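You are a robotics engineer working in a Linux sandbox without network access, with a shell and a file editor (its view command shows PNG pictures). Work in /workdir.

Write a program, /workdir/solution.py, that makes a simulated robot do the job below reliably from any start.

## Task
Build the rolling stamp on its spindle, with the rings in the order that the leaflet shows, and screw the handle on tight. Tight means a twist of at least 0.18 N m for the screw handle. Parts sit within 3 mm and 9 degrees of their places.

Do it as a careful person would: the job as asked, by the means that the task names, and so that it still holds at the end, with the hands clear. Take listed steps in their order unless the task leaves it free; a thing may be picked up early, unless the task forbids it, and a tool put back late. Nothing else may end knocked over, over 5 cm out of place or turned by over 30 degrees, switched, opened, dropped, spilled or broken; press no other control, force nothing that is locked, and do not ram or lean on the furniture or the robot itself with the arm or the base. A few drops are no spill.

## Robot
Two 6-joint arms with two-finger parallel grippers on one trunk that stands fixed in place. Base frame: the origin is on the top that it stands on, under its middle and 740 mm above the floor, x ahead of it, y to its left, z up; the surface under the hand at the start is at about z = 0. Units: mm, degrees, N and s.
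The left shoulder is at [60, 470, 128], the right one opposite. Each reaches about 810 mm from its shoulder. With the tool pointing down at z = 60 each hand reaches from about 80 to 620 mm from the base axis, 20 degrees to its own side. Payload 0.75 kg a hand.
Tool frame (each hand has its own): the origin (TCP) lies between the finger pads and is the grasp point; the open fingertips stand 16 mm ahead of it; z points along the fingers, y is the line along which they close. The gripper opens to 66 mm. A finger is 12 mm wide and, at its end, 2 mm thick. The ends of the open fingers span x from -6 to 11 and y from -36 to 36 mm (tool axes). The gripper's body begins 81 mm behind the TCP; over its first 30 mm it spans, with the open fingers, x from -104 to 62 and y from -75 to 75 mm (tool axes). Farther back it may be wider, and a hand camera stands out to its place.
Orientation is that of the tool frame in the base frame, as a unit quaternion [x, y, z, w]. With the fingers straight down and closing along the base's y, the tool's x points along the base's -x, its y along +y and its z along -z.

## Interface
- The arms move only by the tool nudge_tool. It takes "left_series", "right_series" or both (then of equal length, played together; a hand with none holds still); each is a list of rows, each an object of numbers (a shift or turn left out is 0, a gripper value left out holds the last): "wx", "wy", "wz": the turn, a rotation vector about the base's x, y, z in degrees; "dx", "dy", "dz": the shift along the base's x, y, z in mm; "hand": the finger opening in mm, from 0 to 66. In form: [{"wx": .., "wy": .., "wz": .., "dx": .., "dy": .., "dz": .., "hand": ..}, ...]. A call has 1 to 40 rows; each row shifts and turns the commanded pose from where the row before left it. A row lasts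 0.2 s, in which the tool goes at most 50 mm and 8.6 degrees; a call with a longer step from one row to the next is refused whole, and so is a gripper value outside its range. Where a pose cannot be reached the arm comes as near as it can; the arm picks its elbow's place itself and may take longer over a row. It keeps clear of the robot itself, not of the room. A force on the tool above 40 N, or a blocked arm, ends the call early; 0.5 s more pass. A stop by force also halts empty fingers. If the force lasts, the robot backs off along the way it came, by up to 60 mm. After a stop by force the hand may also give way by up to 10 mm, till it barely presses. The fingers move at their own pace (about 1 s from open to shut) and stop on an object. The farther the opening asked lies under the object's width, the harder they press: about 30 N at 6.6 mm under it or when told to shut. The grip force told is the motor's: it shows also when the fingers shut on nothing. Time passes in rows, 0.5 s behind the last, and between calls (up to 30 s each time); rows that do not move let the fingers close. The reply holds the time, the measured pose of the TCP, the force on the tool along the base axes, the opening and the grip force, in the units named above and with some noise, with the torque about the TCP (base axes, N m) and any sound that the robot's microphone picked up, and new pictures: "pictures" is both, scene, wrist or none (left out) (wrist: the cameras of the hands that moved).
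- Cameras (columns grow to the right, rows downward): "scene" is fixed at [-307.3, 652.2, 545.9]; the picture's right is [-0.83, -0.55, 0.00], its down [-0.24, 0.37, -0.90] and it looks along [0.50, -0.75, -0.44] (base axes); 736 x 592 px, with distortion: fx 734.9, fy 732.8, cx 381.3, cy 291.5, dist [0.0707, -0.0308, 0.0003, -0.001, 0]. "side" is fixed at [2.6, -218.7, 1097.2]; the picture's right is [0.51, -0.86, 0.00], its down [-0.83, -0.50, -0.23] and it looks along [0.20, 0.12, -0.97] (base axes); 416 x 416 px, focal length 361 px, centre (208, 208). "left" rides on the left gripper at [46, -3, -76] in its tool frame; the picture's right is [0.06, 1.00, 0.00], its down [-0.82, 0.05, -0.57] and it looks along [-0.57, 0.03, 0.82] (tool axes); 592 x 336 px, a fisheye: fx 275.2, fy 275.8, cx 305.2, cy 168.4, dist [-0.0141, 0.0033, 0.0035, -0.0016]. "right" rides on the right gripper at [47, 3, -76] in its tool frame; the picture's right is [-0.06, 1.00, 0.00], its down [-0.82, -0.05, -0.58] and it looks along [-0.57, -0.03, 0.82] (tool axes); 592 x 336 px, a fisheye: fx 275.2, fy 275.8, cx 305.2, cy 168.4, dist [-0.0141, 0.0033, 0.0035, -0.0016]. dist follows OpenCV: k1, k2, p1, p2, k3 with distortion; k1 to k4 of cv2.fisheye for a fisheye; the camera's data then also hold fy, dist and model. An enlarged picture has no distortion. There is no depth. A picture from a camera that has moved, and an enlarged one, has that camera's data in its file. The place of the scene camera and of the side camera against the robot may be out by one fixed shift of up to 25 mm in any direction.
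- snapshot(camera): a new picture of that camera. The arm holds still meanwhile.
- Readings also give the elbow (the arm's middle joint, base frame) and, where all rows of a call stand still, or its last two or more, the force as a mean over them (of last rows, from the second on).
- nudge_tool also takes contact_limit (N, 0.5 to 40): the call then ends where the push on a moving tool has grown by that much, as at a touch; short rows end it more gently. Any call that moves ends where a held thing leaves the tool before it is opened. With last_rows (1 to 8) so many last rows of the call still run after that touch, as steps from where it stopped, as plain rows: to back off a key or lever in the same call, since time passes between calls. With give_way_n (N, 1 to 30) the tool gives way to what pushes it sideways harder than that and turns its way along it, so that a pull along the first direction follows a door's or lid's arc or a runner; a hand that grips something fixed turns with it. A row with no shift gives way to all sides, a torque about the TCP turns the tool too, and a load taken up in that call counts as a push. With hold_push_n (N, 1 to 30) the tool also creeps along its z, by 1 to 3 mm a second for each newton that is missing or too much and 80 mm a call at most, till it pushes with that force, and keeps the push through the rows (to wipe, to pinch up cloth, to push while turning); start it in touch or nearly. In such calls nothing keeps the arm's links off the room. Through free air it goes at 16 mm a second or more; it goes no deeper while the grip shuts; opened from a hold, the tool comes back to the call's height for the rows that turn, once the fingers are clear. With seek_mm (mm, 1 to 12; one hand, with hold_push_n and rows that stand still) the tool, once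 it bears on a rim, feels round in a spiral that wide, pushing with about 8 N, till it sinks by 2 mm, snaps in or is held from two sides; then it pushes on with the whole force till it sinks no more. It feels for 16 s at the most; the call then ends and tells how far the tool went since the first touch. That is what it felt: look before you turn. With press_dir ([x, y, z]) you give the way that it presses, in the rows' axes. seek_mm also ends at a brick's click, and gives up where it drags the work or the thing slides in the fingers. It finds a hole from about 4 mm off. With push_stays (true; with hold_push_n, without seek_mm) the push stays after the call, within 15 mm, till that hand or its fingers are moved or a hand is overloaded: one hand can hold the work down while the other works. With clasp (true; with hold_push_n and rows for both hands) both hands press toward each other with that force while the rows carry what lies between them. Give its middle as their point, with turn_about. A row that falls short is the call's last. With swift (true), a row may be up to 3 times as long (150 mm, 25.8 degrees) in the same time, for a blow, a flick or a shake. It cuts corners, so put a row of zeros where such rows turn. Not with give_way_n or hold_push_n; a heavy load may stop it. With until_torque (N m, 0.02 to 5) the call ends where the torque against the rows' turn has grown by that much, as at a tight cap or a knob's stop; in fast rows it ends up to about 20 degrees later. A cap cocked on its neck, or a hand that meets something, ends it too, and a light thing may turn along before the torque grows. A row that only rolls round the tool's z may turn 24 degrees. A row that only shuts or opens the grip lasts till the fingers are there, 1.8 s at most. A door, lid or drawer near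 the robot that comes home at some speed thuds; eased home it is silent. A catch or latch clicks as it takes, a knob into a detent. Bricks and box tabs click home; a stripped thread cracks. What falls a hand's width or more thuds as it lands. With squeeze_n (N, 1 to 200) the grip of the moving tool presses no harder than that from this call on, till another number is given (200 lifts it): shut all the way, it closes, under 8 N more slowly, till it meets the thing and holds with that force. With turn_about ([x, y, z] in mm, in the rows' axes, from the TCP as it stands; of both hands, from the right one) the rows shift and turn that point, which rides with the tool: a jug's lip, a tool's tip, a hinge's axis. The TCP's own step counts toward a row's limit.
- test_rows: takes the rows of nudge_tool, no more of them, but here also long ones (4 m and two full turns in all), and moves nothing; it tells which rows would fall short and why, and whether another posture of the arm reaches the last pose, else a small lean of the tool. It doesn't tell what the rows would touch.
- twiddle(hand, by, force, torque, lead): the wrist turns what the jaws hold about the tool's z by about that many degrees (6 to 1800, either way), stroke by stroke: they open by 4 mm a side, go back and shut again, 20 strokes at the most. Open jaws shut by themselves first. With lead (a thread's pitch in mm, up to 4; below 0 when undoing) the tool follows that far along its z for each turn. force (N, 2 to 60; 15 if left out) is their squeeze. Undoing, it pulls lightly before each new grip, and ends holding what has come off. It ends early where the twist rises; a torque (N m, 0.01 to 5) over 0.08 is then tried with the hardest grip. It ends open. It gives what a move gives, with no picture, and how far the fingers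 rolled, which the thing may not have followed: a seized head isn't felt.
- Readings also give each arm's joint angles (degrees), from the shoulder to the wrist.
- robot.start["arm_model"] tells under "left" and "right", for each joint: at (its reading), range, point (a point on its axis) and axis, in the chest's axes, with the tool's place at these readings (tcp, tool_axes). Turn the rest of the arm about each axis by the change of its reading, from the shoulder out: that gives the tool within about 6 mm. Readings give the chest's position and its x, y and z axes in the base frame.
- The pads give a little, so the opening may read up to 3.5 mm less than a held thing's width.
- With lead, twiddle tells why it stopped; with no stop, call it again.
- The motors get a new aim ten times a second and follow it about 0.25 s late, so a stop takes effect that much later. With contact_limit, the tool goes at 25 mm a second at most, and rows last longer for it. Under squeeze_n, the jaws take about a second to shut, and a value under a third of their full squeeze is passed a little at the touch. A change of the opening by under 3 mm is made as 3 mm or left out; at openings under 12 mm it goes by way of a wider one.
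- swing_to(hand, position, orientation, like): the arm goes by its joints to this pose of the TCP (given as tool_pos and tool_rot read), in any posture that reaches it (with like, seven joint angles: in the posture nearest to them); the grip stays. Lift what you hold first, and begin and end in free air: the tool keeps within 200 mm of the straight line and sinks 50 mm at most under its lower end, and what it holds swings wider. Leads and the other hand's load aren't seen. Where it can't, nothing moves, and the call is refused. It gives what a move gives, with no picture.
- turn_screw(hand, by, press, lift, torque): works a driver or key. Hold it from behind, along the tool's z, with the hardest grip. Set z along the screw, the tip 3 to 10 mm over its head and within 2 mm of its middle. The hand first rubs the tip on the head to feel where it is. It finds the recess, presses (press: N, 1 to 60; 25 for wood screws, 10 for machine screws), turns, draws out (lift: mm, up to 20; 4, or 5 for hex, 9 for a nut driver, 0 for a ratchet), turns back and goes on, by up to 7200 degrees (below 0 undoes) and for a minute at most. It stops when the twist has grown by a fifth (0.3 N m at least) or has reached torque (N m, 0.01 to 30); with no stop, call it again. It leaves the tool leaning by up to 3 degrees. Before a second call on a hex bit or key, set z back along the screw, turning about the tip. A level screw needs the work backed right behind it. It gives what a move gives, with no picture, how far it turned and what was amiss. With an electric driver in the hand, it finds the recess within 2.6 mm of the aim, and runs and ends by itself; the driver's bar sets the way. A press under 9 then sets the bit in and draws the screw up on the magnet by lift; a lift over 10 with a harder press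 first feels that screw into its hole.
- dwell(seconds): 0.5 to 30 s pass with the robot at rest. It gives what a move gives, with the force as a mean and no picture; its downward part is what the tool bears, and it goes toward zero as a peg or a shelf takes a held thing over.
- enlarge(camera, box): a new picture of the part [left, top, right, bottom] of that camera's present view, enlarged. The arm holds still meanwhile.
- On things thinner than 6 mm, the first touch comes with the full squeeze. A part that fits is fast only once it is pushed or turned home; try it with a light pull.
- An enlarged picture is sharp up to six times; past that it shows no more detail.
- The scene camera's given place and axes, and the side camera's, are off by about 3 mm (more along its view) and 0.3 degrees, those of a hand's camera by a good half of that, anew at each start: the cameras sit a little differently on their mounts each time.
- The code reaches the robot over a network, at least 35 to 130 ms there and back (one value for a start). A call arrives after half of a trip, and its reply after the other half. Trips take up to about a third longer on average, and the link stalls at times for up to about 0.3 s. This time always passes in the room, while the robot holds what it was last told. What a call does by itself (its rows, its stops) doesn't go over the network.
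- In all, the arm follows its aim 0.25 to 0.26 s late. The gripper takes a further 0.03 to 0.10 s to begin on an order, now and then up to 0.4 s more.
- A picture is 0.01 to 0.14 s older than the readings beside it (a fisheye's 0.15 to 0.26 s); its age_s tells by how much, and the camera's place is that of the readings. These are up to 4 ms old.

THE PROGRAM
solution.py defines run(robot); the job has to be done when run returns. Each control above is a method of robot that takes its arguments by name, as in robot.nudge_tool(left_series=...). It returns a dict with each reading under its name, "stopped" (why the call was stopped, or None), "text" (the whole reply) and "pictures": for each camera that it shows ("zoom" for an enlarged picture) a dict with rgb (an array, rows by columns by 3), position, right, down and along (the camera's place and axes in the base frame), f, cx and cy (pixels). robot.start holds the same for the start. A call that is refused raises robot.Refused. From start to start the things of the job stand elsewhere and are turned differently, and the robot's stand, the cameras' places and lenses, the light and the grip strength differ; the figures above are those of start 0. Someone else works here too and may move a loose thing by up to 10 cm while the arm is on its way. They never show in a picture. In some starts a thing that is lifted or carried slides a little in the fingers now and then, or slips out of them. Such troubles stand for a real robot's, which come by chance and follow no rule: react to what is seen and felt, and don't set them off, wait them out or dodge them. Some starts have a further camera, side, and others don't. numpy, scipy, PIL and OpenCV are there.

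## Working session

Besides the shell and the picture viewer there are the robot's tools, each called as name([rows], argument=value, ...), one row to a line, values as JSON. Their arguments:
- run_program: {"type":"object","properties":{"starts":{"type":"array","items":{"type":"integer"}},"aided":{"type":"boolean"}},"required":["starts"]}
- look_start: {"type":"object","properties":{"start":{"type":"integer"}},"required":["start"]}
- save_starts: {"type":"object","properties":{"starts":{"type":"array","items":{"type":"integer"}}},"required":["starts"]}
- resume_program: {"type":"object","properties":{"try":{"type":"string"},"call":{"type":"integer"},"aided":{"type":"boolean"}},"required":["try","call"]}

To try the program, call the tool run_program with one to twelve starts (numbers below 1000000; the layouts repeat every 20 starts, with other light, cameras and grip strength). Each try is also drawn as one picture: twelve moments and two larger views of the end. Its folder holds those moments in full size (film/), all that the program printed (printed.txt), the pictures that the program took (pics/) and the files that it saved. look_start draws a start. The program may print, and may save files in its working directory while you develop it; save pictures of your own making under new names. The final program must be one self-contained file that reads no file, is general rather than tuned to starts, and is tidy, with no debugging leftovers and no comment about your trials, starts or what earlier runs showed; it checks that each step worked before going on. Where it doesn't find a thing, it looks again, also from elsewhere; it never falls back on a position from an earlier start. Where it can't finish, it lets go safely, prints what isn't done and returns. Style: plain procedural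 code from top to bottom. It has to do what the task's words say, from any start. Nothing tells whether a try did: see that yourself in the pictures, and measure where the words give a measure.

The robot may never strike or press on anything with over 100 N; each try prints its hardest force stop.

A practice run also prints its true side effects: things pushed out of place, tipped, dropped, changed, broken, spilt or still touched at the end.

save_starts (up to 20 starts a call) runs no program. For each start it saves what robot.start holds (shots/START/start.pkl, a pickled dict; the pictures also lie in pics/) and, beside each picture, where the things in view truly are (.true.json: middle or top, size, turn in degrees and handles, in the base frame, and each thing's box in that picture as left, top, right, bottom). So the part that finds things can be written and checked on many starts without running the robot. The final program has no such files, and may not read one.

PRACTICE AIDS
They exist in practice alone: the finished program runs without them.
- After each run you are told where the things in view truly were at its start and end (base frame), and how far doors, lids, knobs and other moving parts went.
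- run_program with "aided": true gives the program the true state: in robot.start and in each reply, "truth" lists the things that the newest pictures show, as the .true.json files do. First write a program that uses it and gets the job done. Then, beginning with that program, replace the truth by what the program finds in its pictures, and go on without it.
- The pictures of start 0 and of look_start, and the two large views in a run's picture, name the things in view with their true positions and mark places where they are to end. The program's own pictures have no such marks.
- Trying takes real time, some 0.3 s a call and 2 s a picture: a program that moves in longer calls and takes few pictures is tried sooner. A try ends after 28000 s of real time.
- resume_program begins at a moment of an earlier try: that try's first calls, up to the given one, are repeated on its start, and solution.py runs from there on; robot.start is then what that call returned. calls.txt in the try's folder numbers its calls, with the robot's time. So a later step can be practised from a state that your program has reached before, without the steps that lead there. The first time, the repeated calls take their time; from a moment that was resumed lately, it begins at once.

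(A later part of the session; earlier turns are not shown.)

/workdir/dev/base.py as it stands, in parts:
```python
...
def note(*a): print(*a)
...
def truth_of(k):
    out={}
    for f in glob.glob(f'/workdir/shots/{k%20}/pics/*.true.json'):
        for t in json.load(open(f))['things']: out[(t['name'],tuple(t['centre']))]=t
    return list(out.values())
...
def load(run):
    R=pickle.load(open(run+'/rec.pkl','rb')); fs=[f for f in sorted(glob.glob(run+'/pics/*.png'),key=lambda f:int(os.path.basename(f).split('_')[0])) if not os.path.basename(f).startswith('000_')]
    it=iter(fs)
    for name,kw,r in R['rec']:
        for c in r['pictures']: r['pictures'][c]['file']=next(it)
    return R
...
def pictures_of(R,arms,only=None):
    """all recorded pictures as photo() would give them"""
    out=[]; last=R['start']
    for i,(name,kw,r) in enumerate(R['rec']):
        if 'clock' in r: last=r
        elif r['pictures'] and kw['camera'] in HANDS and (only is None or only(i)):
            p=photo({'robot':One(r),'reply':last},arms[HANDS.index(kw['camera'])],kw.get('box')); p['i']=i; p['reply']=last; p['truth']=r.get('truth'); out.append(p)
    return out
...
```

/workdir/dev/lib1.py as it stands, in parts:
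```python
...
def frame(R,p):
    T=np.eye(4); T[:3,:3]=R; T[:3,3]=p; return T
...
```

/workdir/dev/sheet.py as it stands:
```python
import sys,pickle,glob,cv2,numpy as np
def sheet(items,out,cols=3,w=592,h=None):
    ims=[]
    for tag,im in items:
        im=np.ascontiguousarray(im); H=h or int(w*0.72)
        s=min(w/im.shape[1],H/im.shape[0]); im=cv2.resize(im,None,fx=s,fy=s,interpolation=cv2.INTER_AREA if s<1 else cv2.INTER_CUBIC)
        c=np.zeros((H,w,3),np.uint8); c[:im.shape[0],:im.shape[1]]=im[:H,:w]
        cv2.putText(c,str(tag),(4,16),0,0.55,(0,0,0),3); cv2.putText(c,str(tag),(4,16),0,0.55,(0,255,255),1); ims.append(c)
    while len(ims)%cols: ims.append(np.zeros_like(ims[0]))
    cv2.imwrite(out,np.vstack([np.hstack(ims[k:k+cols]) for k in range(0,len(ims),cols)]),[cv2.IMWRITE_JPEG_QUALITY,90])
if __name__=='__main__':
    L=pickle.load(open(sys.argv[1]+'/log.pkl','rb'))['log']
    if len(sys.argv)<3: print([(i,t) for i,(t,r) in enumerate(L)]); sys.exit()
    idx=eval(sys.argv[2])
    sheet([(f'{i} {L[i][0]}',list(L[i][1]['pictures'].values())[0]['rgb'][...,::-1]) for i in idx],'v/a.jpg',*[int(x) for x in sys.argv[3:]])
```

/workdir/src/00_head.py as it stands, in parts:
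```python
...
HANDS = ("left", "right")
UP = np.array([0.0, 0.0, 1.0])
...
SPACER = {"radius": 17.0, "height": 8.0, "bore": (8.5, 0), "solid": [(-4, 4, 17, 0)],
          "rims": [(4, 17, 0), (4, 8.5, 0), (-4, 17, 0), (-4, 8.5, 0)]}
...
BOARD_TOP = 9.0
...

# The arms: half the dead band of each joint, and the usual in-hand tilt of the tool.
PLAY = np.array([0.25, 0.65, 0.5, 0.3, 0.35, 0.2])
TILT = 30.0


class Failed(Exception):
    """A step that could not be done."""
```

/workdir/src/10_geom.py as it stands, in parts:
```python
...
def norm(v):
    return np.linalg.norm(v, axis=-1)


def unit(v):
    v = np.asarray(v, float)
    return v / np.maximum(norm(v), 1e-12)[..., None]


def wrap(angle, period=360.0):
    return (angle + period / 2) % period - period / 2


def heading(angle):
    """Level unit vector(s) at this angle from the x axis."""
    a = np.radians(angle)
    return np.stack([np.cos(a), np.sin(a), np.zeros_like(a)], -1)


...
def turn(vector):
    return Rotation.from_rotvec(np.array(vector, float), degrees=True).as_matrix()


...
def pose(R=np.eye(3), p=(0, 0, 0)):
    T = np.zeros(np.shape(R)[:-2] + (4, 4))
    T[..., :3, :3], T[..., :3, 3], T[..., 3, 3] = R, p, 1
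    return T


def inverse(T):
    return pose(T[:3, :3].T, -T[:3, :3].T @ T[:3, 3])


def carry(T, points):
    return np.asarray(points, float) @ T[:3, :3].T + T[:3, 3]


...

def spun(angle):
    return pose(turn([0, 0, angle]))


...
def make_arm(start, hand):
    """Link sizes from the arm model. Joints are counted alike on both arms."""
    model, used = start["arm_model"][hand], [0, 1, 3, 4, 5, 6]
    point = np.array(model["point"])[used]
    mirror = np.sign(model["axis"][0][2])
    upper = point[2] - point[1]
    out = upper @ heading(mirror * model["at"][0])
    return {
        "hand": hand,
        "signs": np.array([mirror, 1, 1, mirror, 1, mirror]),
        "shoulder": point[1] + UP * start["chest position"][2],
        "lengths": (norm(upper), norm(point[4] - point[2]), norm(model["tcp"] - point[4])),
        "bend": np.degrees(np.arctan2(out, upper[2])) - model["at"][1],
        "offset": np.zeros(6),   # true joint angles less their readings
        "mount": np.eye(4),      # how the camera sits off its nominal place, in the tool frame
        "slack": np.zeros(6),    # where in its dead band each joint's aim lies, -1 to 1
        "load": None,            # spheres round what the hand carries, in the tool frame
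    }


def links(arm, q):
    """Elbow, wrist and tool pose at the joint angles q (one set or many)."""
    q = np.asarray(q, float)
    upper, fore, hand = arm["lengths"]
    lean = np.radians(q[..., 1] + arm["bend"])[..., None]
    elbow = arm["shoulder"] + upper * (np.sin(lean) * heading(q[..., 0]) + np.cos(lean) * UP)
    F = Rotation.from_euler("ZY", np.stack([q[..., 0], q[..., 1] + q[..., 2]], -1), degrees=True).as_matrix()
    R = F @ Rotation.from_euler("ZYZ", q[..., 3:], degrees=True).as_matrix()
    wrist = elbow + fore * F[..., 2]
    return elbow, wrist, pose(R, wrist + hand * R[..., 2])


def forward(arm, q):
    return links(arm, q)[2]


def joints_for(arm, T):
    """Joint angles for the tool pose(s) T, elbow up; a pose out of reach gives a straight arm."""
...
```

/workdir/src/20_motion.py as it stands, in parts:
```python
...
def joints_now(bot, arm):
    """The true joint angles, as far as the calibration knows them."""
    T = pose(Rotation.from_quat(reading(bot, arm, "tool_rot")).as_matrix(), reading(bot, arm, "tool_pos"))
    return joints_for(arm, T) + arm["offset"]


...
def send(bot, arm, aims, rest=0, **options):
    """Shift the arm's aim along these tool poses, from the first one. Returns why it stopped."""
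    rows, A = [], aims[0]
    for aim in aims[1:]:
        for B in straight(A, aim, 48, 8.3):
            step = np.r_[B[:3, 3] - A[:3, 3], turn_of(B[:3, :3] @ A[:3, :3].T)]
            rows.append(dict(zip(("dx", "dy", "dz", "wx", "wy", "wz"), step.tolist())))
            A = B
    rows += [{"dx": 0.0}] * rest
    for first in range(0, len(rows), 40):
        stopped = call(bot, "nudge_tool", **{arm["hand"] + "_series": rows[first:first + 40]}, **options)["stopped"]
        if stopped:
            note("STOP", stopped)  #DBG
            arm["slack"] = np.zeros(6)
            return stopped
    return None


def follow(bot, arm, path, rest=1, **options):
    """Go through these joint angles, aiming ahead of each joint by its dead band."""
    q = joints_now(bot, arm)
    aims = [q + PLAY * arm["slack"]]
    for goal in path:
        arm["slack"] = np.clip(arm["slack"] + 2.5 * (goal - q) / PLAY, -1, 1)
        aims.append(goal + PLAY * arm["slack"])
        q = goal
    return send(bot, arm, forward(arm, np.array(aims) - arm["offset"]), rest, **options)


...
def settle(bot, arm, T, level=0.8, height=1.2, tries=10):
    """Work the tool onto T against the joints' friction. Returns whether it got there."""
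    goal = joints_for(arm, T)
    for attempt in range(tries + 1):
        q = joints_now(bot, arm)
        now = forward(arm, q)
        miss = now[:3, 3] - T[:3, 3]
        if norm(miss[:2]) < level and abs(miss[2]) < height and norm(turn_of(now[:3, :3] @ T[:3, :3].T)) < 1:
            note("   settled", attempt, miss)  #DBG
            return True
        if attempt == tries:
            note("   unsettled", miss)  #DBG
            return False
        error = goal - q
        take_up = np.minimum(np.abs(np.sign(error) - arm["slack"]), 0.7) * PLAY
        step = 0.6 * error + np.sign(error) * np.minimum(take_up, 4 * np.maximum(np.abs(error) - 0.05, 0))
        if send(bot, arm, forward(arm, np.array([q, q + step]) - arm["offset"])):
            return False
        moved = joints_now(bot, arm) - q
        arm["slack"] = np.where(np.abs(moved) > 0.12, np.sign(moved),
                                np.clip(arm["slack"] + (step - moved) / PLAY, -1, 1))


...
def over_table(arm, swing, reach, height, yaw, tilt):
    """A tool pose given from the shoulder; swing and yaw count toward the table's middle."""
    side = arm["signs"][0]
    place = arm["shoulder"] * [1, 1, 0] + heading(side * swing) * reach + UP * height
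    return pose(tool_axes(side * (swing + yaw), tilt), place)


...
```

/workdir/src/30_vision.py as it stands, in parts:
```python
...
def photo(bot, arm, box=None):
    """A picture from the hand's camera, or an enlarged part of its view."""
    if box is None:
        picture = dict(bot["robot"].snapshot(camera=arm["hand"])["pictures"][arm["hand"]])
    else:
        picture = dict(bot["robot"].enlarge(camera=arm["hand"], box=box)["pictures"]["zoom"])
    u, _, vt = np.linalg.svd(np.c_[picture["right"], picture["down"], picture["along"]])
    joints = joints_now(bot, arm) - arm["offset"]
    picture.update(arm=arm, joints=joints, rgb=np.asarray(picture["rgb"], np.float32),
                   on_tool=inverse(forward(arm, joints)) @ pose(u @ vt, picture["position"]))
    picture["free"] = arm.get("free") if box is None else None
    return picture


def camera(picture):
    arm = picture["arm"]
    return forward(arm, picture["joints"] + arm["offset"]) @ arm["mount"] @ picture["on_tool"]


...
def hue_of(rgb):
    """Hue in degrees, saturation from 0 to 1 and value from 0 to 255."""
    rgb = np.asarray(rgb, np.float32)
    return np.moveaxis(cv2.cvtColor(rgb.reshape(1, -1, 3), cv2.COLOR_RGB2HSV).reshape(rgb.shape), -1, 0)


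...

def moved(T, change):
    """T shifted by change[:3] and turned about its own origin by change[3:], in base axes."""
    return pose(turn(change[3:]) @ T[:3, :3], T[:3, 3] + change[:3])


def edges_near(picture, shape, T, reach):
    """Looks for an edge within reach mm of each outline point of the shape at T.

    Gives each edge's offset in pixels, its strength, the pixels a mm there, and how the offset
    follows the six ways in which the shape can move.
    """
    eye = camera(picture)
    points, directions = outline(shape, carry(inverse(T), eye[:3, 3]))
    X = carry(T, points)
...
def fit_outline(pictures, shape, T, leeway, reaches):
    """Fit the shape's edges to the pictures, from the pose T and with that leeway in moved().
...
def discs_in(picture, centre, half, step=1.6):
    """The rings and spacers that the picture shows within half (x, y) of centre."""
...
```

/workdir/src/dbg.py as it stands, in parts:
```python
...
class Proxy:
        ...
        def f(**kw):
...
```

View /workdir/v/a.jpg

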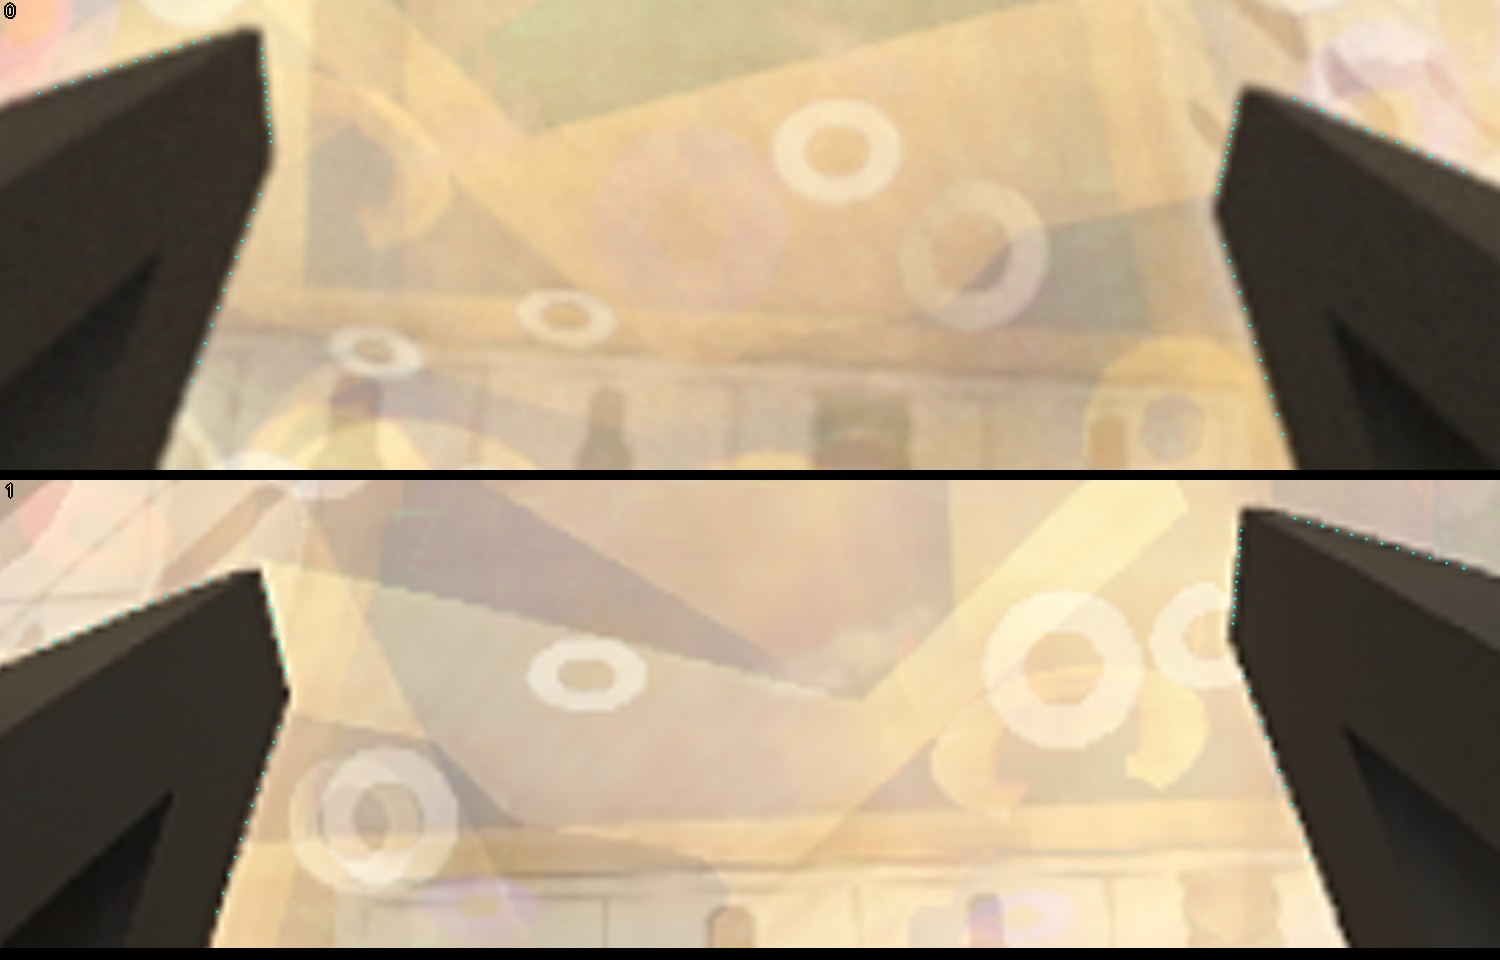

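```bash
cd /workdir; python3 - <<'EOF'
s=open('/workdir/src/00_head.py').read()
s=s.replace("# The arms: half the dead band","""# The edges of the open fingers as the hand's camera sees them, in the tool frame.
FINGERS = {"lines": [np.array(line) * [1, side, 1] for side in (-1, 1) for line in (
    [(7.8, 33, 16.65), (-2.15, 33, 16.65)], [(-2.15, 33, 16.65), (-6.35, 33, -8)], [(7.8, 34.5, 16.65), (12.65, 42, -5)])]}

# The arms: half the dead band""")
s=s.replace('''TILT = 30.0
''','''TILT = 30.0

# The survey's views, as over_table() takes them.
VIEWS = [(10, 240, 280, 65, -25), (20, 180, 260, -20, -20), (45, 380, 300, -70, -25), (75, 440, 300, -75, 5),
         (90, 450, 280, -75, -20), (100, 230, 260, 25, -25), (100, 280, 280, 80, -25), (85, 430, 260, 35, 30),
         (55, 410, 260, 45, -20), (35, 450, 260, 80, 25)]
TABLE_MIDDLE, TABLE_HALF = np.array([220.0, 0.0, 18.0]), (340, 460)
''')
open('/workdir/src/00_head.py','w').write(s)
EOF
cat > src/40_survey.py <<'EOF'
# ---------------------------------------------------------------- survey and calibration

def find_fingers(arm, pictures):
    """Find the open fingers, the one thing that is dark in all pictures, and from them the camera's mount."""
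    brightest = dict(pictures[0], rgb=np.sort([p["rgb"] for p in pictures], axis=0)[-3:].mean(0), free=None)
    tool = forward(arm, brightest["joints"] + arm["offset"])
    fits = [fit_outline([brightest], FINGERS, tool @ pose(p=(x, 0, z)), [3, 3, 3, 0.2, 0.2, 0.2], (3, 3, 2, 1.2, 0.6, 0.6))
            for x, z in ((0, 0), (-2.5, 4), (2.5, -4), (2.5, 3), (-2.5, -3))]
    seen, match = max(fits, key=lambda fit: fit[1])
    note("fingers", match, (inverse(tool) @ seen)[:3, 3])  #DBG
    if match > 0.7:
        arm["mount"] = inverse(seen) @ tool @ arm["mount"]
    light = brightest["rgb"].max(-1)
    arm["free"] = cv2.erode((light > 0.55 * np.median(light[:80, 150:450])).astype(np.float32), np.ones((5, 5)))
    for picture in pictures:
        picture["free"] = arm["free"]


def top_of(part):
    return carry(part["pose"], UP * part["shape"]["height"] / 2)


def sightings(picture, centre=TABLE_MIDDLE, half=TABLE_HALF):
    """The sure finds of discs_in(), each with its line of sight in the camera's frame."""
    found = [part for part in discs_in(picture, centre, half) if part["score"] > 1.5 and part["match"] > 0.7]
    for part in found:
        part.update(picture=picture, ray=unit(carry(inverse(camera(picture)), top_of(part))))
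    return found


def alike(a, b):
    """Whether two finds can be the same part."""
    return a["shape"] is b["shape"] and (a["shape"] is SPACER
                                         or abs(wrap(hue_of(a["colour"])[0] - hue_of(b["colour"])[0])) < 14)


def gather(finds, gate):
    """Group the finds of the same part. Each group comes with the middle of the part's top."""
    groups = []
    for find in sorted(finds, key=lambda f: -(camera(f["picture"])[:3, :3] @ f["ray"])[2], reverse=True):
        eye = camera(find["picture"])
        ray = eye[:3, :3] @ find["ray"]
        place = eye[:3, 3] + ray * (BOARD_TOP / 2 + 2 + find["shape"]["height"] - eye[2, 3]) / ray[2]
        near = [(norm(np.cross(np.mean(places, 0) - place, ray)), k) for k, (group, places) in enumerate(groups)
                if alike(group[0], find) and not any(f["picture"] is find["picture"] for f in group)]
        if near and min(near)[0] < gate[find["shape"] is SPACER]:
            for column, item in zip(groups[min(near)[1]], (find, place)):
                column.append(item)
        else:
            groups.append(([find], [place]))
    return [(group, np.mean(places, 0)) for group, places in groups]


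def adjust(arms, groups, tolerance, flat):
    """Bundle adjustment: the joint offsets, the cameras' aim and the parts' places that explain the finds.

    With flat, a part that lies about as high as the board or the table is taken to lie on it.
    """
    finds = [(k, find) for k, (group, _) in enumerate(groups) for find in group]
    owner = np.array([k for k, _ in finds])
    side = np.array([HANDS.index(f["picture"]["arm"]["hand"]) for _, f in finds])
    joints = np.array([f["picture"]["joints"] for _, f in finds])
    on_tool = np.array([f["picture"]["arm"]["mount"] @ f["picture"]["on_tool"] for _, f in finds])
    rays = np.array([f["ray"] for _, f in finds])
    places = np.array([place for _, place in groups])
    heights = np.array([group[0]["shape"]["height"] for group, _ in groups])
    level = heights + np.where(places[:, 2] - heights > BOARD_TOP / 2, BOARD_TOP, 0)
    if flat:
        firmness = np.where(np.abs(places[:, 2] - level) < 2.5, 2.0, 0.1)
    else:
        level, firmness = heights + BOARD_TOP - 2, 0.25

    def remount(change):
        return moved(pose(p=UP * 16), change) @ pose(p=-UP * 16)

    def misses(x):
        eyes = np.zeros((len(finds), 4, 4))
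        for k, arm in enumerate(arms):
            eyes[side == k] = forward(arm, joints[side == k] + x[12 * k:12 * k + 6]) @ remount(x[12 * k + 6:12 * k + 12])
        eyes = eyes @ on_tool
        seen = np.einsum("nji,nj->ni", eyes[:, :3, :3], x[24:].reshape(-1, 3)[owner] - eyes[:, :3, 3])
        return (unit(seen) - rays) * 275

    def residuals(x):
        miss = misses(x)
        squared = (miss ** 2).sum(1, keepdims=True) / tolerance ** 2 + 1e-9
        return np.r_[(miss / 0.5 * np.sqrt(np.log1p(squared) / squared)).ravel(),
                     x[:24] / np.tile([2.5] * 6 + [MOUNT] * 3 + [0.2] * 3, 2), (x[26::3] - level) * firmness]

    start = np.r_[np.concatenate([np.r_[arm["offset"], np.zeros(6)] for arm in arms]), places.ravel()]
    x = least_squares(residuals, start, max_nfev=25, ftol=1e-4).x
    for k, arm in enumerate(arms):
        arm["offset"] = x[12 * k:12 * k + 6]
        if flat:
            arm["mount"] = remount(x[12 * k + 6:12 * k + 12]) @ arm["mount"]
    miss = norm(misses(x))
    note("adjust", len(groups), len(finds), "median %.2f" % np.median(miss), "out", (miss > 2).sum(), x[:24])  #DBG
    return [([f for (j, f), m in zip(finds, miss) if j == k and m < 2.5 * tolerance], x[24 + 3 * k:27 + 3 * k])
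            for k in range(len(groups))]


def calibrate(arms, finds):
    """Calibrate the arms on the finds. Returns the finds by part, with the middle of each part's top."""
    for gate, tolerance in (((70, 30), 8.0), ((30, 25), 3.0), ((15, 15), 1.0)):
        groups = [(group, place) for group, place in gather(finds, gate) if len(group) > 1]
        if sum(len(group) for group, _ in groups) < 25:
            raise Failed("too few parts in sight")
        groups = adjust(arms, groups, tolerance, flat=False)
    return adjust(arms, [(group, place) for group, place in groups if len(group) > 1], 1.0, flat=True)


MOUNT = 0.4
EOF
cat > dev/t4.py <<'EOF'
exec(open('/workdir/dev/base.py').read())
import time
def survey_of(k,run='011'):
    R=load(f'runs/{run}_start{k}'); arms=[make_arm(R['start'],h) for h in HANDS]
    P=pictures_of(R,arms)[:20]
    find_fingers(arms[0],P[:10]); find_fingers(arms[1],P[10:])
    F=[f for p in P for f in sightings(p)]
    return R,arms,P,F
if __name__=='__main__':
  for k in eval(sys.argv[1]):
    t=time.time(); R,arms,P,F=survey_of(k); t1=time.time()
    G=calibrate(arms,F); print(k,len(F),'time',t1-t,time.time()-t1)
    tr=[t for t in truth_of(k) if 'ring' in t['name'] or 'spacer' in t['name']]
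    for g,pl in G:
        if not g: continue
        t=min(tr,key=lambda t:norm(t['centre']-pl)); print('  ',t['name'][:6],len(g),(pl-t['centre']-UP*t['size'][2]/2).round(1),t['tilt'] or '',end=';')
    print()
EOF
python3 dev/t4.py "range(20,24)"
```

```text
fingers 1.0 [-1.94  0.47 -1.  ]
fingers 1.0 [ 0.16 -1.5   0.92]
adjust 11 98 median 0.25 out 0 [-0.59  0.07  0.6   1.34 -1.77 -0.65  0.44  0.01 -0.37 -0.27  0.03 -0.    0.25  0.35 -0.62 -1.28  1.16 -0.28  0.11  0.31  0.21 -0.06 -0.02 -0.  ]
adjust 11 98 median 0.25 out 0 [-0.59  0.07  0.6   1.34 -1.77 -0.65  0.43  0.01 -0.37 -0.26  0.03 -0.    0.25  0.35 -0.62 -1.28  1.16 -0.28  0.11  0.31  0.21 -0.06 -0.02 -0.  ]
adjust 11 98 median 0.25 out 0 [-0.59  0.06  0.59  1.34 -1.76 -0.65  0.39  0.03 -0.35 -0.26  0.03 -0.    0.25  0.35 -0.62 -1.28  1.17 -0.28  0.1   0.29  0.19 -0.06 -0.01 -0.  ]
adjust 11 98 median 0.25 out 0 [-0.61 -0.09  0.61  1.34 -1.73 -0.66  0.41 -0.02 -0.41 -0.27  0.04 -0.    0.25  0.24 -0.6  -1.26  1.21 -0.27  0.06  0.32  0.01 -0.05  0.   -0.  ]
20 99 time 11.024984121322632 0.604668140411377
   purple 8 [ 0.6 -0.2 -1.9] ;   white  13 [-0.6 -1.1 -0.3] ;   green  11 [ 0.3 -0.1 -2. ] ;   white  6 [-1.4 -1.  -0. ] ;   red st 10 [ 0.7  0.3 -1.9] ;   white  9 [ 0.1 -0.7 -1.5] ;   yellow 7 [ 1.  -0.3 -1.7] ;   white  8 [-0.8 -1.  -0.2] ;   blue s 8 [ 0.4  0.4 -1.8] ;   orange 11 [ 0.7  0.5 -1.8] ;   white  7 [-0.8 -1.2 -0.1] ;
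fingers 1.0 [ 0.85  0.74 -0.38]
fingers 1.0 [-0.03 -0.17  0.01]
adjust 13 95 median 0.28 out 2 [ 0.7  -0.32 -0.11 -2.84  1.13 -3.53  0.02  0.12 -0.15 -0.08  0.13 -0.02  0.26 -0.02  0.33 -1.43  1.73 -0.27 -0.12  0.27 -0.28  0.13 -0.2  -0.  ]
adjust 11 99 median 0.25 out 0 [ 0.77 -0.36  0.08 -2.95  1.04 -3.5   0.21  0.36 -0.09 -0.08  0.02 -0.02  0.3   0.04  0.29 -1.43  1.71 -0.27 -0.05  0.27 -0.13  0.12 -0.23 -0.  ]
adjust 11 99 median 0.24 out 0 [ 0.77 -0.35  0.08 -2.95  1.04 -3.5   0.2   0.35 -0.09 -0.08  0.02 -0.02  0.3   0.04  0.29 -1.43  1.71 -0.26 -0.04  0.24 -0.13  0.12 -0.23 -0.  ]
adjust 11 99 median 0.24 out 0 [ 0.76 -0.45  0.08 -2.96  1.07 -3.5   0.2   0.32 -0.14 -0.09  0.02 -0.02  0.31 -0.06  0.3  -1.43  1.75 -0.26 -0.04  0.28 -0.28  0.13 -0.22 -0.  ]
21 99 time 11.16993498802185 0.8282244205474854
   white  8 [-5.7 -1.5 -0.1] ;   white  8 [-6.8 -2.7  0.1] ;   yellow 8 [-4.7 -2.9  0.1] ;   blue s 8 [-5. -2.  0.] ;   red st 10 [-5.  -2.5  0.1] ;   green  13 [-5.2 -2.4 -0.4] ;   purple 10 [-6.3 -2.9 -0.1] ;   white  9 [-6.7 -1.8 -0.2] ;   white  10 [-6.2 -1.7 -0.1] ;   white  7 [-6.2 -1.8 -0.1] ;   orange 8 [-4.6 -2.2  0.2] ;
fingers 1.0 [-0.42  0.7  -0.86]
fingers 1.0 [ 2.07 -0.54  0.52]
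adjust 13 105 median 0.23 out 0 [ 0.04 -0.01  0.35  1.8   0.49 -1.39  0.33  0.01 -0.14 -0.23 -0.23 -0.01  0.05 -0.09 -0.65  1.54 -0.39  1.14 -0.02  0.23 -0.16 -0.01 -0.05  0.01]
adjust 11 104 median 0.25 out 0 [ 0.06  0.09  0.35  1.81  0.48 -1.39  0.3   0.05 -0.18 -0.22 -0.24 -0.01  0.05 -0.01 -0.69  1.55 -0.39  1.14 -0.03  0.21 -0.17 -0.02 -0.05  0.01]
adjust 11 104 median 0.24 out 0 [ 0.06  0.08  0.35  1.81  0.48 -1.39  0.27  0.04 -0.16 -0.22 -0.23 -0.01  0.05 -0.02 -0.68  1.54 -0.39  1.14 -0.02  0.2  -0.16 -0.02 -0.05  0.01]
adjust 11 104 median 0.27 out 0 [ 0.06 -0.01  0.34  1.79  0.57 -1.39  0.23  0.03 -0.47 -0.24 -0.21 -0.01  0.09 -0.19 -0.65  1.55 -0.39  1.16  0.    0.29 -0.13 -0.01 -0.05  0.01]
22 107 time 11.189656734466553 0.6512868404388428
   purple 12 [-1.3  4.9 -0.1] ;   white  7 [ 1.7 -0.4 -0.1] ;   green  13 [-1.7  3.3 -0.6] ;   white  14 [1.4 2.9 0.3] ;   white  8 [2.7 2.9 0.3] ;   white  8 [1.3 1.8 0.1] ;   yellow 5 [-2.7  5.   0.1] ;   red st 10 [-2.4  3.7 -0.3] ;   blue s 7 [-1.6  2.6 -0.2] ;   orange 11 [-2.4  2.8 -0.1] ;   white  9 [ 0.3  5.1 -0.1] ;
fingers 1.0 [ 3.44 -0.83 -0.91]
fingers 1.0 [-1.55  0.72  4.51]
adjust 12 92 median 0.17 out 0 [ 1.82 -0.03 -0.04 -2.78  2.44 -0.28  0.16  0.26 -0.15 -0.02 -0.02 -0.    0.74  0.17 -0.08  0.06 -0.95  3.71 -0.32  0.08  0.01  0.06 -0.1   0.02]
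adjust 11 97 median 0.17 out 0 [ 1.81 -0.03 -0.02 -2.78  2.42 -0.28  0.17  0.24 -0.2  -0.03 -0.02 -0.    0.74  0.19 -0.09  0.06 -0.95  3.71 -0.32  0.09  0.02  0.06 -0.1   0.02]
adjust 11 97 median 0.17 out 0 [ 1.81 -0.03 -0.02 -2.78  2.42 -0.28  0.16  0.23 -0.19 -0.03 -0.02 -0.    0.74  0.2  -0.09  0.06 -0.95  3.71 -0.3   0.09  0.02  0.05 -0.11  0.02]
adjust 11 97 median 0.18 out 0 [ 1.79 -0.16  0.01 -2.79  2.43 -0.29  0.22  0.17 -0.27 -0.05 -0.03 -0.    0.75  0.07 -0.05  0.07 -0.94  3.71 -0.31  0.07 -0.09  0.06 -0.1   0.02]
23 98 time 10.347517728805542 0.5405652523040771
   purple 10 [-5.1  2.7 -0.2] ;   white  13 [-1.4  2.  -0. ] ;   green  12 [-4.8  1.4 -0.2] ;   white  2 [ 0.2  0.3 -1.8] 22;   white  11 [-1.2  0.9  0. ] ;   yellow 6 [-6.8  2.9 -0.1] ;   white  9 [-3.9  2.8 -0.1] ;   red st 9 [-6.3  1.1  0.1] ;   orange 7 [-7.  -0.2  0.2] ;   blue s 7 [-4.8  0.2  0.2] ;   white  11 [-0.   1.1 -0.1] ;
```

```bash
cd /workdir; cat > dev/t5.py <<'EOF'
exec(open('/workdir/dev/t4.py').read().split("if __name__")[0])
def note(*a): pass
out={}
for k in range(20,30):
    R,arms,P,F=survey_of(k); m0=[a['mount'].copy() for a in arms]; G=calibrate(arms,F)
    tr=[t for t in truth_of(k) if 'ring' in t['name'] or 'spacer' in t['name']]
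    obs=[]
    for g,pl in G:
        t=min(tr,key=lambda t:norm(t['centre']-pl))
        if t['tilt'] or norm(t['centre']-pl)>25: continue
        for f in g:
            p=f['picture']; s=HANDS.index(p['arm']['hand']); obs.append((s,p['joints'],m0[s]@p['on_tool'],f['ray'],t['centre']+UP*t['size'][2]/2,p['i'],t['name']))
    out[k]=(arms,obs)
    for a in arms: a.pop('free')
pickle.dump(out,open('dev/obs.pkl','wb'))
EOF
python3 dev/t5.py; cat > dev/t6.py <<'EOF'
exec(open('/workdir/dev/base.py').read())
O=pickle.load(open('dev/obs.pkl','rb'))
def fit(arm,obs,use):
    q=np.array([o[1] for o in obs]); on=np.array([o[2] for o in obs]); ray=np.array([o[3] for o in obs]); X=np.array([o[4] for o in obs])
    names=np.unique([str(x) for x in X],return_inverse=True)[1]
    sig={'off':[2.5]*6,'mount':[0.4]*3+[0.2]*3,'base':[5]*3,'tilt':[0.5]*2,'grav':[1]*3,'len':[3]*3,'gain':[0.02]*6}
    sg=np.concatenate([sig[u] for u in use]); n=len(sg)
    e,w,T=links(arm,q); r=lambda P:(P[:,:2]-arm['shoulder'][:2])*heading(q[:,0])[:,:2]
    re,rw,rt=r(e).sum(1),r(w).sum(1),r(T[:,:3,3]).sum(1)
    g=np.c_[(0.5*re+rw)/400,(rw-re)/300,(rt-rw)/200]
    def f(x,raw=False):
        d={};i=0
        for u in use: d[u]=x[i:i+len(sig[u])]; i+=len(sig[u])
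        qq=q+d['off']
        if 'grav' in d: qq=qq+np.c_[0*re,g[:,0]*d['grav'][0],g[:,1]*d['grav'][1],0*re,g[:,2]*d['grav'][2],0*re]
        if 'gain' in d: qq=qq+(q-q.mean(0))*d['gain']
        a=dict(arm,lengths=np.array(arm['lengths'])+d.get('len',0))
        E=forward(a,qq)@moved(pose(p=UP*16),d['mount'])@pose(p=-UP*16)@on
        B=moved(pose(p=arm['shoulder']),np.r_[d.get('base',[0,0,0]),d.get('tilt',[0,0]),0])@pose(p=-arm['shoulder']); E=B@E
        XX=X+np.c_[x[n:].reshape(-1,2)[names],np.zeros(len(X))]
        m=(unit(np.einsum('nji,nj->ni',E[:,:3,:3],XX-E[:,:3,3]))-ray)*275
        return m if raw else np.r_[m.ravel()/0.3,x[:n]/sg,x[n:]/0.3]
    s=least_squares(f,np.zeros(n+2*(names.max()+1)),loss='soft_l1',f_scale=2)
    return s.x[:n],np.sqrt((f(s.x,True)**2).sum(1).mean()),s.cost
for use in (['off','mount'],['off','mount','base'],['off','mount','tilt'],['off','mount','grav'],['off','mount','len'],['off','mount','gain'],['off','mount','base','grav'],['off','mount','base','tilt','grav','len']):
    res=[fit(arms[s],[o for o in obs if o[0]==s],use) for k,(arms,obs) in O.items() for s in (0,1)]
    X=np.array([r[0] for r in res]); print(use,'rms',np.mean([r[1] for r in res]).round(3),'cost',np.mean([r[2] for r in res]).round(1)); print('   mean',X.mean(0)); print('   std ',X.std(0))
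    if use[-1]=='base': print(X[:,12:].T)
EOF
python3 dev/t6.py
```

```text
['off', 'mount'] rms 0.446 cost 120.5
   mean [ 0.11 -0.12  0.08  0.11  0.17  0.14  0.37  0.43 -0.44 -0.03 -0.08  0.  ]
   std  [0.95 0.25 0.37 2.47 1.21 1.8  0.47 0.28 0.47 0.14 0.12 0.01]
['off', 'mount', 'base'] rms 0.282 cost 25.5
   mean [-0.02 -0.05  0.11  0.1   0.16  0.13  0.27  0.38 -0.31 -0.05 -0.08  0.    1.51  0.18  0.56]
   std  [0.81 0.27 0.37 2.47 1.2  1.81 0.28 0.22 0.35 0.13 0.11 0.01 4.35 1.77 1.17]
[[-0.95  1.47  3.55  7.26  4.92 -5.29  8.88 -3.2   7.21  6.03  3.43 -2.29  4.04 -6.3   3.5   4.24  0.16 -0.02 -4.19 -2.18]
 [-1.29  1.52  2.11  0.98 -2.12 -0.4   1.42 -0.48  2.89 -0.97 -2.43 -1.64  0.29  3.07 -2.42  2.68 -1.54  1.97  0.44 -0.48]
 [ 2.58 -0.4   0.93  1.17  0.33  0.03  0.26  1.02  2.19  0.17 -1.2   3.04 -0.88 -1.7   0.87  0.69  0.35  0.76 -0.48  1.5 ]]
['off', 'mount', 'tilt'] rms 0.413 cost 73.2
   mean [ 0.07  0.25  0.04  0.1   0.12  0.14  0.2   0.5  -0.26 -0.02 -0.06  0.    0.05 -0.33]
   std  [0.93 0.62 0.36 2.44 1.18 1.8  0.37 0.37 0.49 0.14 0.1  0.01 0.3  0.69]
['off', 'mount', 'grav'] rms 0.426 cost 111.9
   mean [ 0.13 -0.07 -0.55  0.1   0.22  0.15  0.31  0.34 -0.3  -0.06 -0.06  0.   -0.03  0.57  0.07]
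   std  [0.96 0.59 1.42 2.45 1.3  1.79 0.3  0.34 0.42 0.15 0.11 0.01 0.23 1.14 0.13]
['off', 'mount', 'len'] rms 0.406 cost 96.1
   mean [ 0.11 -0.04  0.09  0.11  0.19  0.14  0.36  0.4  -0.01 -0.04 -0.07  0.    0.92  0.57 -0.4 ]
   std  [0.95 0.27 0.39 2.46 1.27 1.81 0.42 0.27 0.01 0.14 0.11 0.01 1.63 1.84 0.69]
['off', 'mount', 'gain'] rms 0.4 cost 90.0
   mean [ 0.12  0.09 -0.06  0.11  0.18  0.16  0.34  0.43 -1.01 -0.05 -0.08  0.   -0.   -0.    0.    0.    0.    0.  ]
   std  [0.98 0.57 0.49 2.48 1.26 1.78 0.36 0.32 1.15 0.15 0.12 0.01 0.   0.   0.   0.   0.   0.  ]
['off', 'mount', 'base', 'grav'] rms 0.273 cost 23.7
   mean [-0.01 -0.03  0.11  0.1   0.17  0.13  0.27  0.33 -0.23 -0.06 -0.07  0.    1.46  0.29  0.63 -0.02 -0.01  0.04]
   std  [0.8  0.44 0.63 2.47 1.21 1.81 0.26 0.23 0.26 0.14 0.1  0.01 4.31 1.73 1.11 0.13 0.45 0.07]
['off', 'mount', 'base', 'tilt', 'grav', 'len'] rms 0.202 cost 14.0
   mean [-0.01  0.05  0.32  0.1   0.17  0.13  0.16  0.35 -0.01 -0.05 -0.04  0.    1.16  0.1  -0.13  0.09 -0.13 -0.03 -0.23 -0.01  0.    0.1  -0.48]
   std  [0.79 0.37 0.55 2.47 1.21 1.81 0.23 0.17 0.01 0.11 0.09 0.01 4.02 2.05 1.   0.21 0.29 0.12 0.45 0.05 0.38 0.62 0.35]
```

```bash
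cd /workdir; python3 - <<'EOF'
s=open('src/10_geom.py').read()
s=s.replace('''        "mount": np.eye(4),''','''        "base": np.eye(4),       # how the whole arm stands off its nominal place
        "mount": np.eye(4),''')
s=s.replace('''    return elbow, wrist, pose(R, wrist + hand * R[..., 2])''','''    return carry(arm["base"], elbow), carry(arm["base"], wrist), arm["base"] @ pose(R, wrist + hand * R[..., 2])''')
s=s.replace('''    upper, fore, hand = arm["lengths"]
    v = T[..., :3, 3]''','''    upper, fore, hand = arm["lengths"]
    T = inverse(arm["base"]) @ T
    v = T[..., :3, 3]''')
s=s.replace('''def spun(angle):''','''def moved(T, change):
    """T shifted by change[:3] and turned about its own origin by change[3:], in base axes."""
    return pose(turn(change[3:]) @ T[:3, :3], T[:3, 3] + change[:3])


def moved_about(point, change):
    """The motion that shifts a point by change[:3] and turns about it by change[3:]."""
    return moved(pose(p=point), change) @ pose(p=-point)


def spun(angle):''')
open('src/10_geom.py','w').write(s)

s=open('src/20_motion.py').read()
s=s.replace('return joints_for(arm, T) + arm["offset"]','return joints_for(arm, arm["base"] @ T) + arm["offset"]')
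s=s.replace('''    """Shift the arm's aim along these tool poses, from the first one. Returns why it stopped."""
    rows, A = [], aims[0]''','''    """Shift the arm's aim along these joint angles, from the first ones. Returns why it stopped."""
    aims = inverse(arm["base"]) @ forward(arm, np.array(aims) - arm["offset"])
    rows, A = [], aims[0]''')
s=s.replace('return send(bot, arm, forward(arm, np.array(aims) - arm["offset"]), rest, **options)','return send(bot, arm, aims, rest, **options)')
s=s.replace('if send(bot, arm, forward(arm, np.array([q, q + step]) - arm["offset"])):','if send(bot, arm, [q, q + step]):')
open('src/20_motion.py','w').write(s)

s=open('src/30_vision.py').read()
a=s.index('def moved(T'); b=s.index('def edges_near'); s=s[:a]+s[b:]
s=s.replace('''on_tool=inverse(forward(arm, joints)) @ pose(u @ vt, picture["position"]))''','''on_tool=inverse(forward(arm, joints)) @ arm["base"] @ pose(u @ vt, picture["position"]))''')
open('src/30_vision.py','w').write(s)

s=open('src/40_survey.py').read()
a=s.index('def adjust('); b=s.index('def calibrate')
s=s[:a]+'''def adjust(arms, groups, tolerance, flat):
    """Bundle adjustment: the arms' errors and the parts' places that explain the finds.

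    With flat, a part that lies about as high as the board or the table is taken to lie on it.
    """
    finds = [(k, find) for k, (group, _) in enumerate(groups) for find in group]
    owner = np.array([k for k, _ in finds])
    side = np.array([HANDS.index(f["picture"]["arm"]["hand"]) for _, f in finds])
    joints = np.array([f["picture"]["joints"] for _, f in finds])
    on_tool = np.array([f["picture"]["on_tool"] for _, f in finds])
    rays = np.array([f["ray"] for _, f in finds])
    places = np.array([place for _, place in groups])
    heights = np.array([group[0]["shape"]["height"] for group, _ in groups])
    level = heights + np.where(places[:, 2] - heights > BOARD_TOP / 2, BOARD_TOP, 0)
    if flat:
        firmness = np.where(np.abs(places[:, 2] - level) < 2.5, 3.0, 0.1)
    else:
        level, firmness = heights + BOARD_TOP - 2, 0.25
    usual = np.array([1, 0.4, 0.5, 2.5, 1.5, 2,  0.3, 0.4, 0.3, 0.2, 0.2, 0.2,  4, 2.5, 1.5, 0.3, 0.3, 0.05] * 2)

    def corrected(arm, errors):
        return {**arm, "errors": errors, "offset": errors[:6], "base": moved_about(arm["shoulder"], errors[12:]),
                "mount": moved_about(UP * 16, errors[6:12]) @ arm["by_fingers"]}

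    def misses(x):
        eyes = np.zeros((len(finds), 4, 4))
        for k, errors in enumerate(x[:36].reshape(2, 18)):
            arm = corrected(arms[k], errors)
            eyes[side == k] = forward(arm, joints[side == k] + arm["offset"]) @ arm["mount"] @ on_tool[side == k]
        seen = np.einsum("nji,nj->ni", eyes[:, :3, :3], x[36:].reshape(-1, 3)[owner] - eyes[:, :3, 3])
        return (unit(seen) - rays) * finds[0][1]["picture"]["f"]

    def residuals(x):
        miss = misses(x)
        squared = (miss ** 2).sum(1, keepdims=True) / tolerance ** 2 + 1e-9
        robust = miss * np.sqrt(np.log1p(squared) / squared)
        return np.r_[robust.ravel() / 0.3, x[:36] / usual, (x[38::3] - level) * firmness]

    x = least_squares(residuals, np.r_[arms[0]["errors"], arms[1]["errors"], places.ravel()], max_nfev=25, ftol=1e-4).x
    for arm, errors in zip(arms, x[:36].reshape(2, 18)):
        arm.update(corrected(arm, errors))
    miss = norm(misses(x))
    if flat: note("adjust", len(groups), len(finds), "median %.2f" % np.median(miss), "out", (miss > 2).sum(), x[:18], x[18:36])  #DBG
    return [([f for (j, f), m in zip(finds, miss) if j == k and m < 2.5 * tolerance], place)
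            for k, place in enumerate(x[36:].reshape(-1, 3))]


'''+s[b:]
s=s.replace('''    if match > 0.7:
        arm["mount"] = inverse(seen) @ tool @ arm["mount"]
''','''    if match > 0.7:
        arm["mount"] = arm["by_fingers"] = inverse(seen) @ tool @ arm["mount"]
''').replace("\n\nMOUNT = 0.4\n","\n")
open('src/40_survey.py','w').write(s)
s=open('src/10_geom.py').read()
s=s.replace('''        "slack": np.zeros(6),''','''        "by_fingers": np.eye(4), # the same, as the sight of the fingers alone tells it
        "errors": np.zeros(18),  # offset, mount and base, as adjust() counts them
        "free": None,            # the pixels that the open fingers leave free
        "slack": np.zeros(6),''')
open('src/10_geom.py','w').write(s)
EOF
cat > dev/t4.py <<'EOF'
exec(open('/workdir/dev/base.py').read())
import time
def survey_of(k,run='011'):
    R=load(f'runs/{run}_start{k}'); arms=[make_arm(R['start'],h) for h in HANDS]
    P=pictures_of(R,arms)[:20]
    find_fingers(arms[0],P[:10]); find_fingers(arms[1],P[10:])
    F=[f for p in P for f in sightings(p)]
    return R,arms,P,F
def rigid(A,B):
    a,b=A.mean(0),B.mean(0); th=np.degrees(np.arctan2(np.cross(A-a,B-b)[:,2].sum(),((A-a)*(B-b))[:,:2].sum())); R=turn([0,0,th]); t=b-R@a; t[2]=0
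    return pose(R,t),th
if __name__=='__main__':
  for k in eval(sys.argv[1]):
    R,arms,P,F=survey_of(k); G=[(g,pl) for g,pl in calibrate(arms,F) if g]
    tr=[t for t in truth_of(k) if 'ring' in t['name'] or 'spacer' in t['name']]
    ts=[min(tr,key=lambda t:norm(t['centre']-pl)) for g,pl in G]; B=np.array([t['centre']+UP*t['size'][2]/2 for t in ts]); A=np.array([pl for g,pl in G])
    W,th=rigid(A,B); E=carry(W,A)-B
    print(k,len(G),[len(g) for g,_ in G],'shift',(B-A).mean(0)[:2],'yaw %.2f'%th,'xy err',norm(E[:,:2]).max().round(1),'z',E[:,2].round(1))
EOF
python3 dev/t4.py "range(20,30)" | grep -v fingers
```

```text
adjust 11 98 median 0.17 out 0 [-0.59  0.29  0.55  1.34 -1.69 -0.63  0.29  0.23 -0.49 -0.23  0.04 -0.01 -0.38 -1.26  1.75  0.06 -0.44 -0.  ] [ 0.19  0.07 -0.51 -1.27  1.25 -0.29  0.07  0.48  0.05 -0.02 -0.03 -0.    0.39  1.26 -0.44  0.05  0.12  0.  ]
20 11 [8, 13, 11, 6, 10, 9, 7, 8, 8, 11, 7] shift [-0.37  0.56] yaw 0.19 xy err 0.6 z [-0.1 -0.  -0.2  0.1 -0.   0.1  0.1 -0.  -0.1 -0.   0.1]
adjust 11 99 median 0.17 out 0 [ 0.71 -0.2   0.04 -2.95  1.01 -3.47  0.22  0.52 -0.15 -0.05  0.03 -0.03  0.93  0.73  0.37 -0.23  0.13  0.  ] [ 0.25  0.32  0.21 -1.43  1.69 -0.27 -0.19  0.31 -0.2   0.12 -0.2  -0.   -0.93 -0.73  0.37  0.16 -0.34  0.  ]
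21 11 [8, 8, 8, 8, 10, 13, 10, 9, 10, 7, 8] shift [5.34 2.42] yaw 0.26 xy err 0.4 z [ 0.   0.1  0.1  0.1  0.  -0.4 -0.  -0.  -0.   0.1  0.1]
adjust 11 104 median 0.17 out 0 [-0.    0.13  0.31  1.79  0.57 -1.36  0.19  0.12 -0.37 -0.21 -0.2  -0.01 -0.03 -0.68  0.23  0.11 -0.41 -0.  ] [-0.03 -0.05 -0.59  1.53 -0.39  1.13 -0.02  0.25 -0.22 -0.   -0.07  0.01  0.03  0.68 -0.68  0.26  0.31 -0.  ]
22 11 [12, 13, 7, 14, 8, 8, 10, 5, 7, 11, 9] shift [ 0.15 -2.87] yaw -0.49 xy err 0.3 z [-0.  -0.4 -0.   0.1  0.1  0.1 -0.   0.1  0.   0.1 -0.1]
adjust 11 97 median 0.14 out 0 [ 1.54 -0.09  0.01 -2.79  2.36 -0.28  0.25  0.19 -0.3  -0.04 -0.02 -0.    2.03  0.97 -0.23 -0.12 -0.12  0.  ] [ 0.54  0.26 -0.11  0.06 -1.    3.7  -0.32  0.18  0.09  0.06 -0.09  0.04 -2.03 -0.97  0.6   0.05 -0.24  0.  ]
23 11 [10, 13, 12, 2, 11, 6, 9, 9, 7, 7, 11] shift [ 2.99 -0.81] yaw -0.53 xy err 0.3 z [-0.1  0.1 -0.2 -4.2  0.   0.1 -0.1  0.   0.1  0.1 -0.1]
adjust 11 105 median 0.16 out 0 [ 0.81  0.36  0.1  -2.91  1.51 -1.49  0.32  0.54 -0.42 -0.1  -0.01 -0.01  0.11  2.32  1.21 -0.15 -0.43  0.  ] [-0.69 -0.03 -0.09  2.2   1.59 -0.61  0.56  0.84 -0.29  0.05 -0.05 -0.   -0.11 -2.32 -0.51  0.22 -0.08 -0.  ]
24 11 [9, 7, 9, 8, 9, 10, 11, 12, 9, 10, 11] shift [5.92 1.  ] yaw 0.01 xy err 0.3 z [ 0.2 -0.1  0.1  0.1 -0.1  0.   0.1 -0.5  0.   0.  -0.1]
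adjust 11 89 median 0.19 out 0 [-0.4  -0.22 -0.01  2.89  0.89 -0.09  0.23  0.17 -0.39 -0.14 -0.08 -0.   -0.6  -0.15 -0.24  0.25  0.03 -0.  ] [-0.22  0.32  0.34  2.48 -1.26  4.69  0.04 -0.01 -0.23  0.13 -0.05  0.05  0.6   0.15  0.73  0.55 -0.31 -0.  ]
25 11 [5, 13, 12, 7, 6, 6, 10, 10, 6, 11, 3] shift [ 0.62 -3.82] yaw -0.46 xy err 0.3 z [-0.  -0.2  0.1  0.1  0.1  0.  -0.2 -0.  -0.1  0.1 -0. ]
adjust 11 88 median 0.17 out 0 [ 0.7  -0.32  0.   -0.94  1.33 -0.66  0.37  0.48 -0.46  0.08 -0.17 -0.01  1.78 -1.2  -0.09 -0.05  0.22  0.  ] [ 1.13 -0.26 -0.41 -2.71 -0.97 -2.14  0.13  0.35 -0.24  0.11 -0.07 -0.02 -1.78  1.2  -0.44 -0.03  0.42  0.  ]
26 11 [9, 12, 9, 9, 8, 7, 8, 7, 8, 7, 4] shift [0.3  0.03] yaw -0.38 xy err 0.5 z [-0.  -0.   0.1  0.  -0.1 -0.1 -0.1 -0.  -0.   0.1  0.1]
adjust 11 94 median 0.17 out 0 [-1.6   0.15  0.09  4.73  0.31  0.55  0.31  0.3  -0.14 -0.11 -0.02  0.01 -0.28 -3.    0.07  0.27 -0.24 -0.  ] [ 1.3  -0.19  0.95 -3.98 -0.47  0.77  0.17  0.45  0.13 -0.07 -0.03  0.01  0.29  3.    0.68 -0.09 -0.3   0.  ]
27 11 [9, 12, 14, 8, 7, 8, 9, 7, 7, 5, 8] shift [ 2.78 -0.03] yaw 0.03 xy err 0.3 z [ 0.1  0.1 -0.  -0.  -0.1 -0.   0.   0.1 -0.1  0.  -0.1]
adjust 10 70 median 0.16 out 0 [-1.28  0.36 -0.11  3.96 -0.55  1.95  0.17  0.32 -0.45 -0.13 -0.25  0.02 -0.74 -2.12  0.11  0.46 -0.4  -0.  ] [ 0.52 -0.01  0.13 -1.48 -0.18 -0.4   0.34  0.36 -0.18 -0.18  0.14 -0.    0.74  2.12  0.06  0.17 -0.04  0.  ]
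28 10 [11, 4, 7, 4, 11, 11, 9, 4, 7, 2] shift [-1.   -0.44] yaw 0.01 xy err 0.5 z [ 0.   0.   0.1  0.1 -0.   0.  -1.4  0.  -0.1 -0.1]
adjust 11 109 median 0.13 out 0 [ 0.04 -0.46  0.18 -0.   -1.18  1.    0.25  0.31 -0.09 -0.24  0.08  0.01 -0.38  0.91  0.32  0.06  0.26  0.  ] [-0.43  0.08  0.32  1.5  -1.44  0.4  -0.23  0.45 -0.04  0.   -0.01  0.    0.38 -0.91  0.2   0.33 -0.24 -0.  ]
29 11 [9, 11, 8, 10, 13, 7, 14, 12, 7, 9, 9] shift [-3.07 -0.19] yaw 0.01 xy err 0.8 z [ 0.  -0.   0.  -0.1  0.1  0.1 -0.1 -0.  -0.3 -0.   0. ]
```

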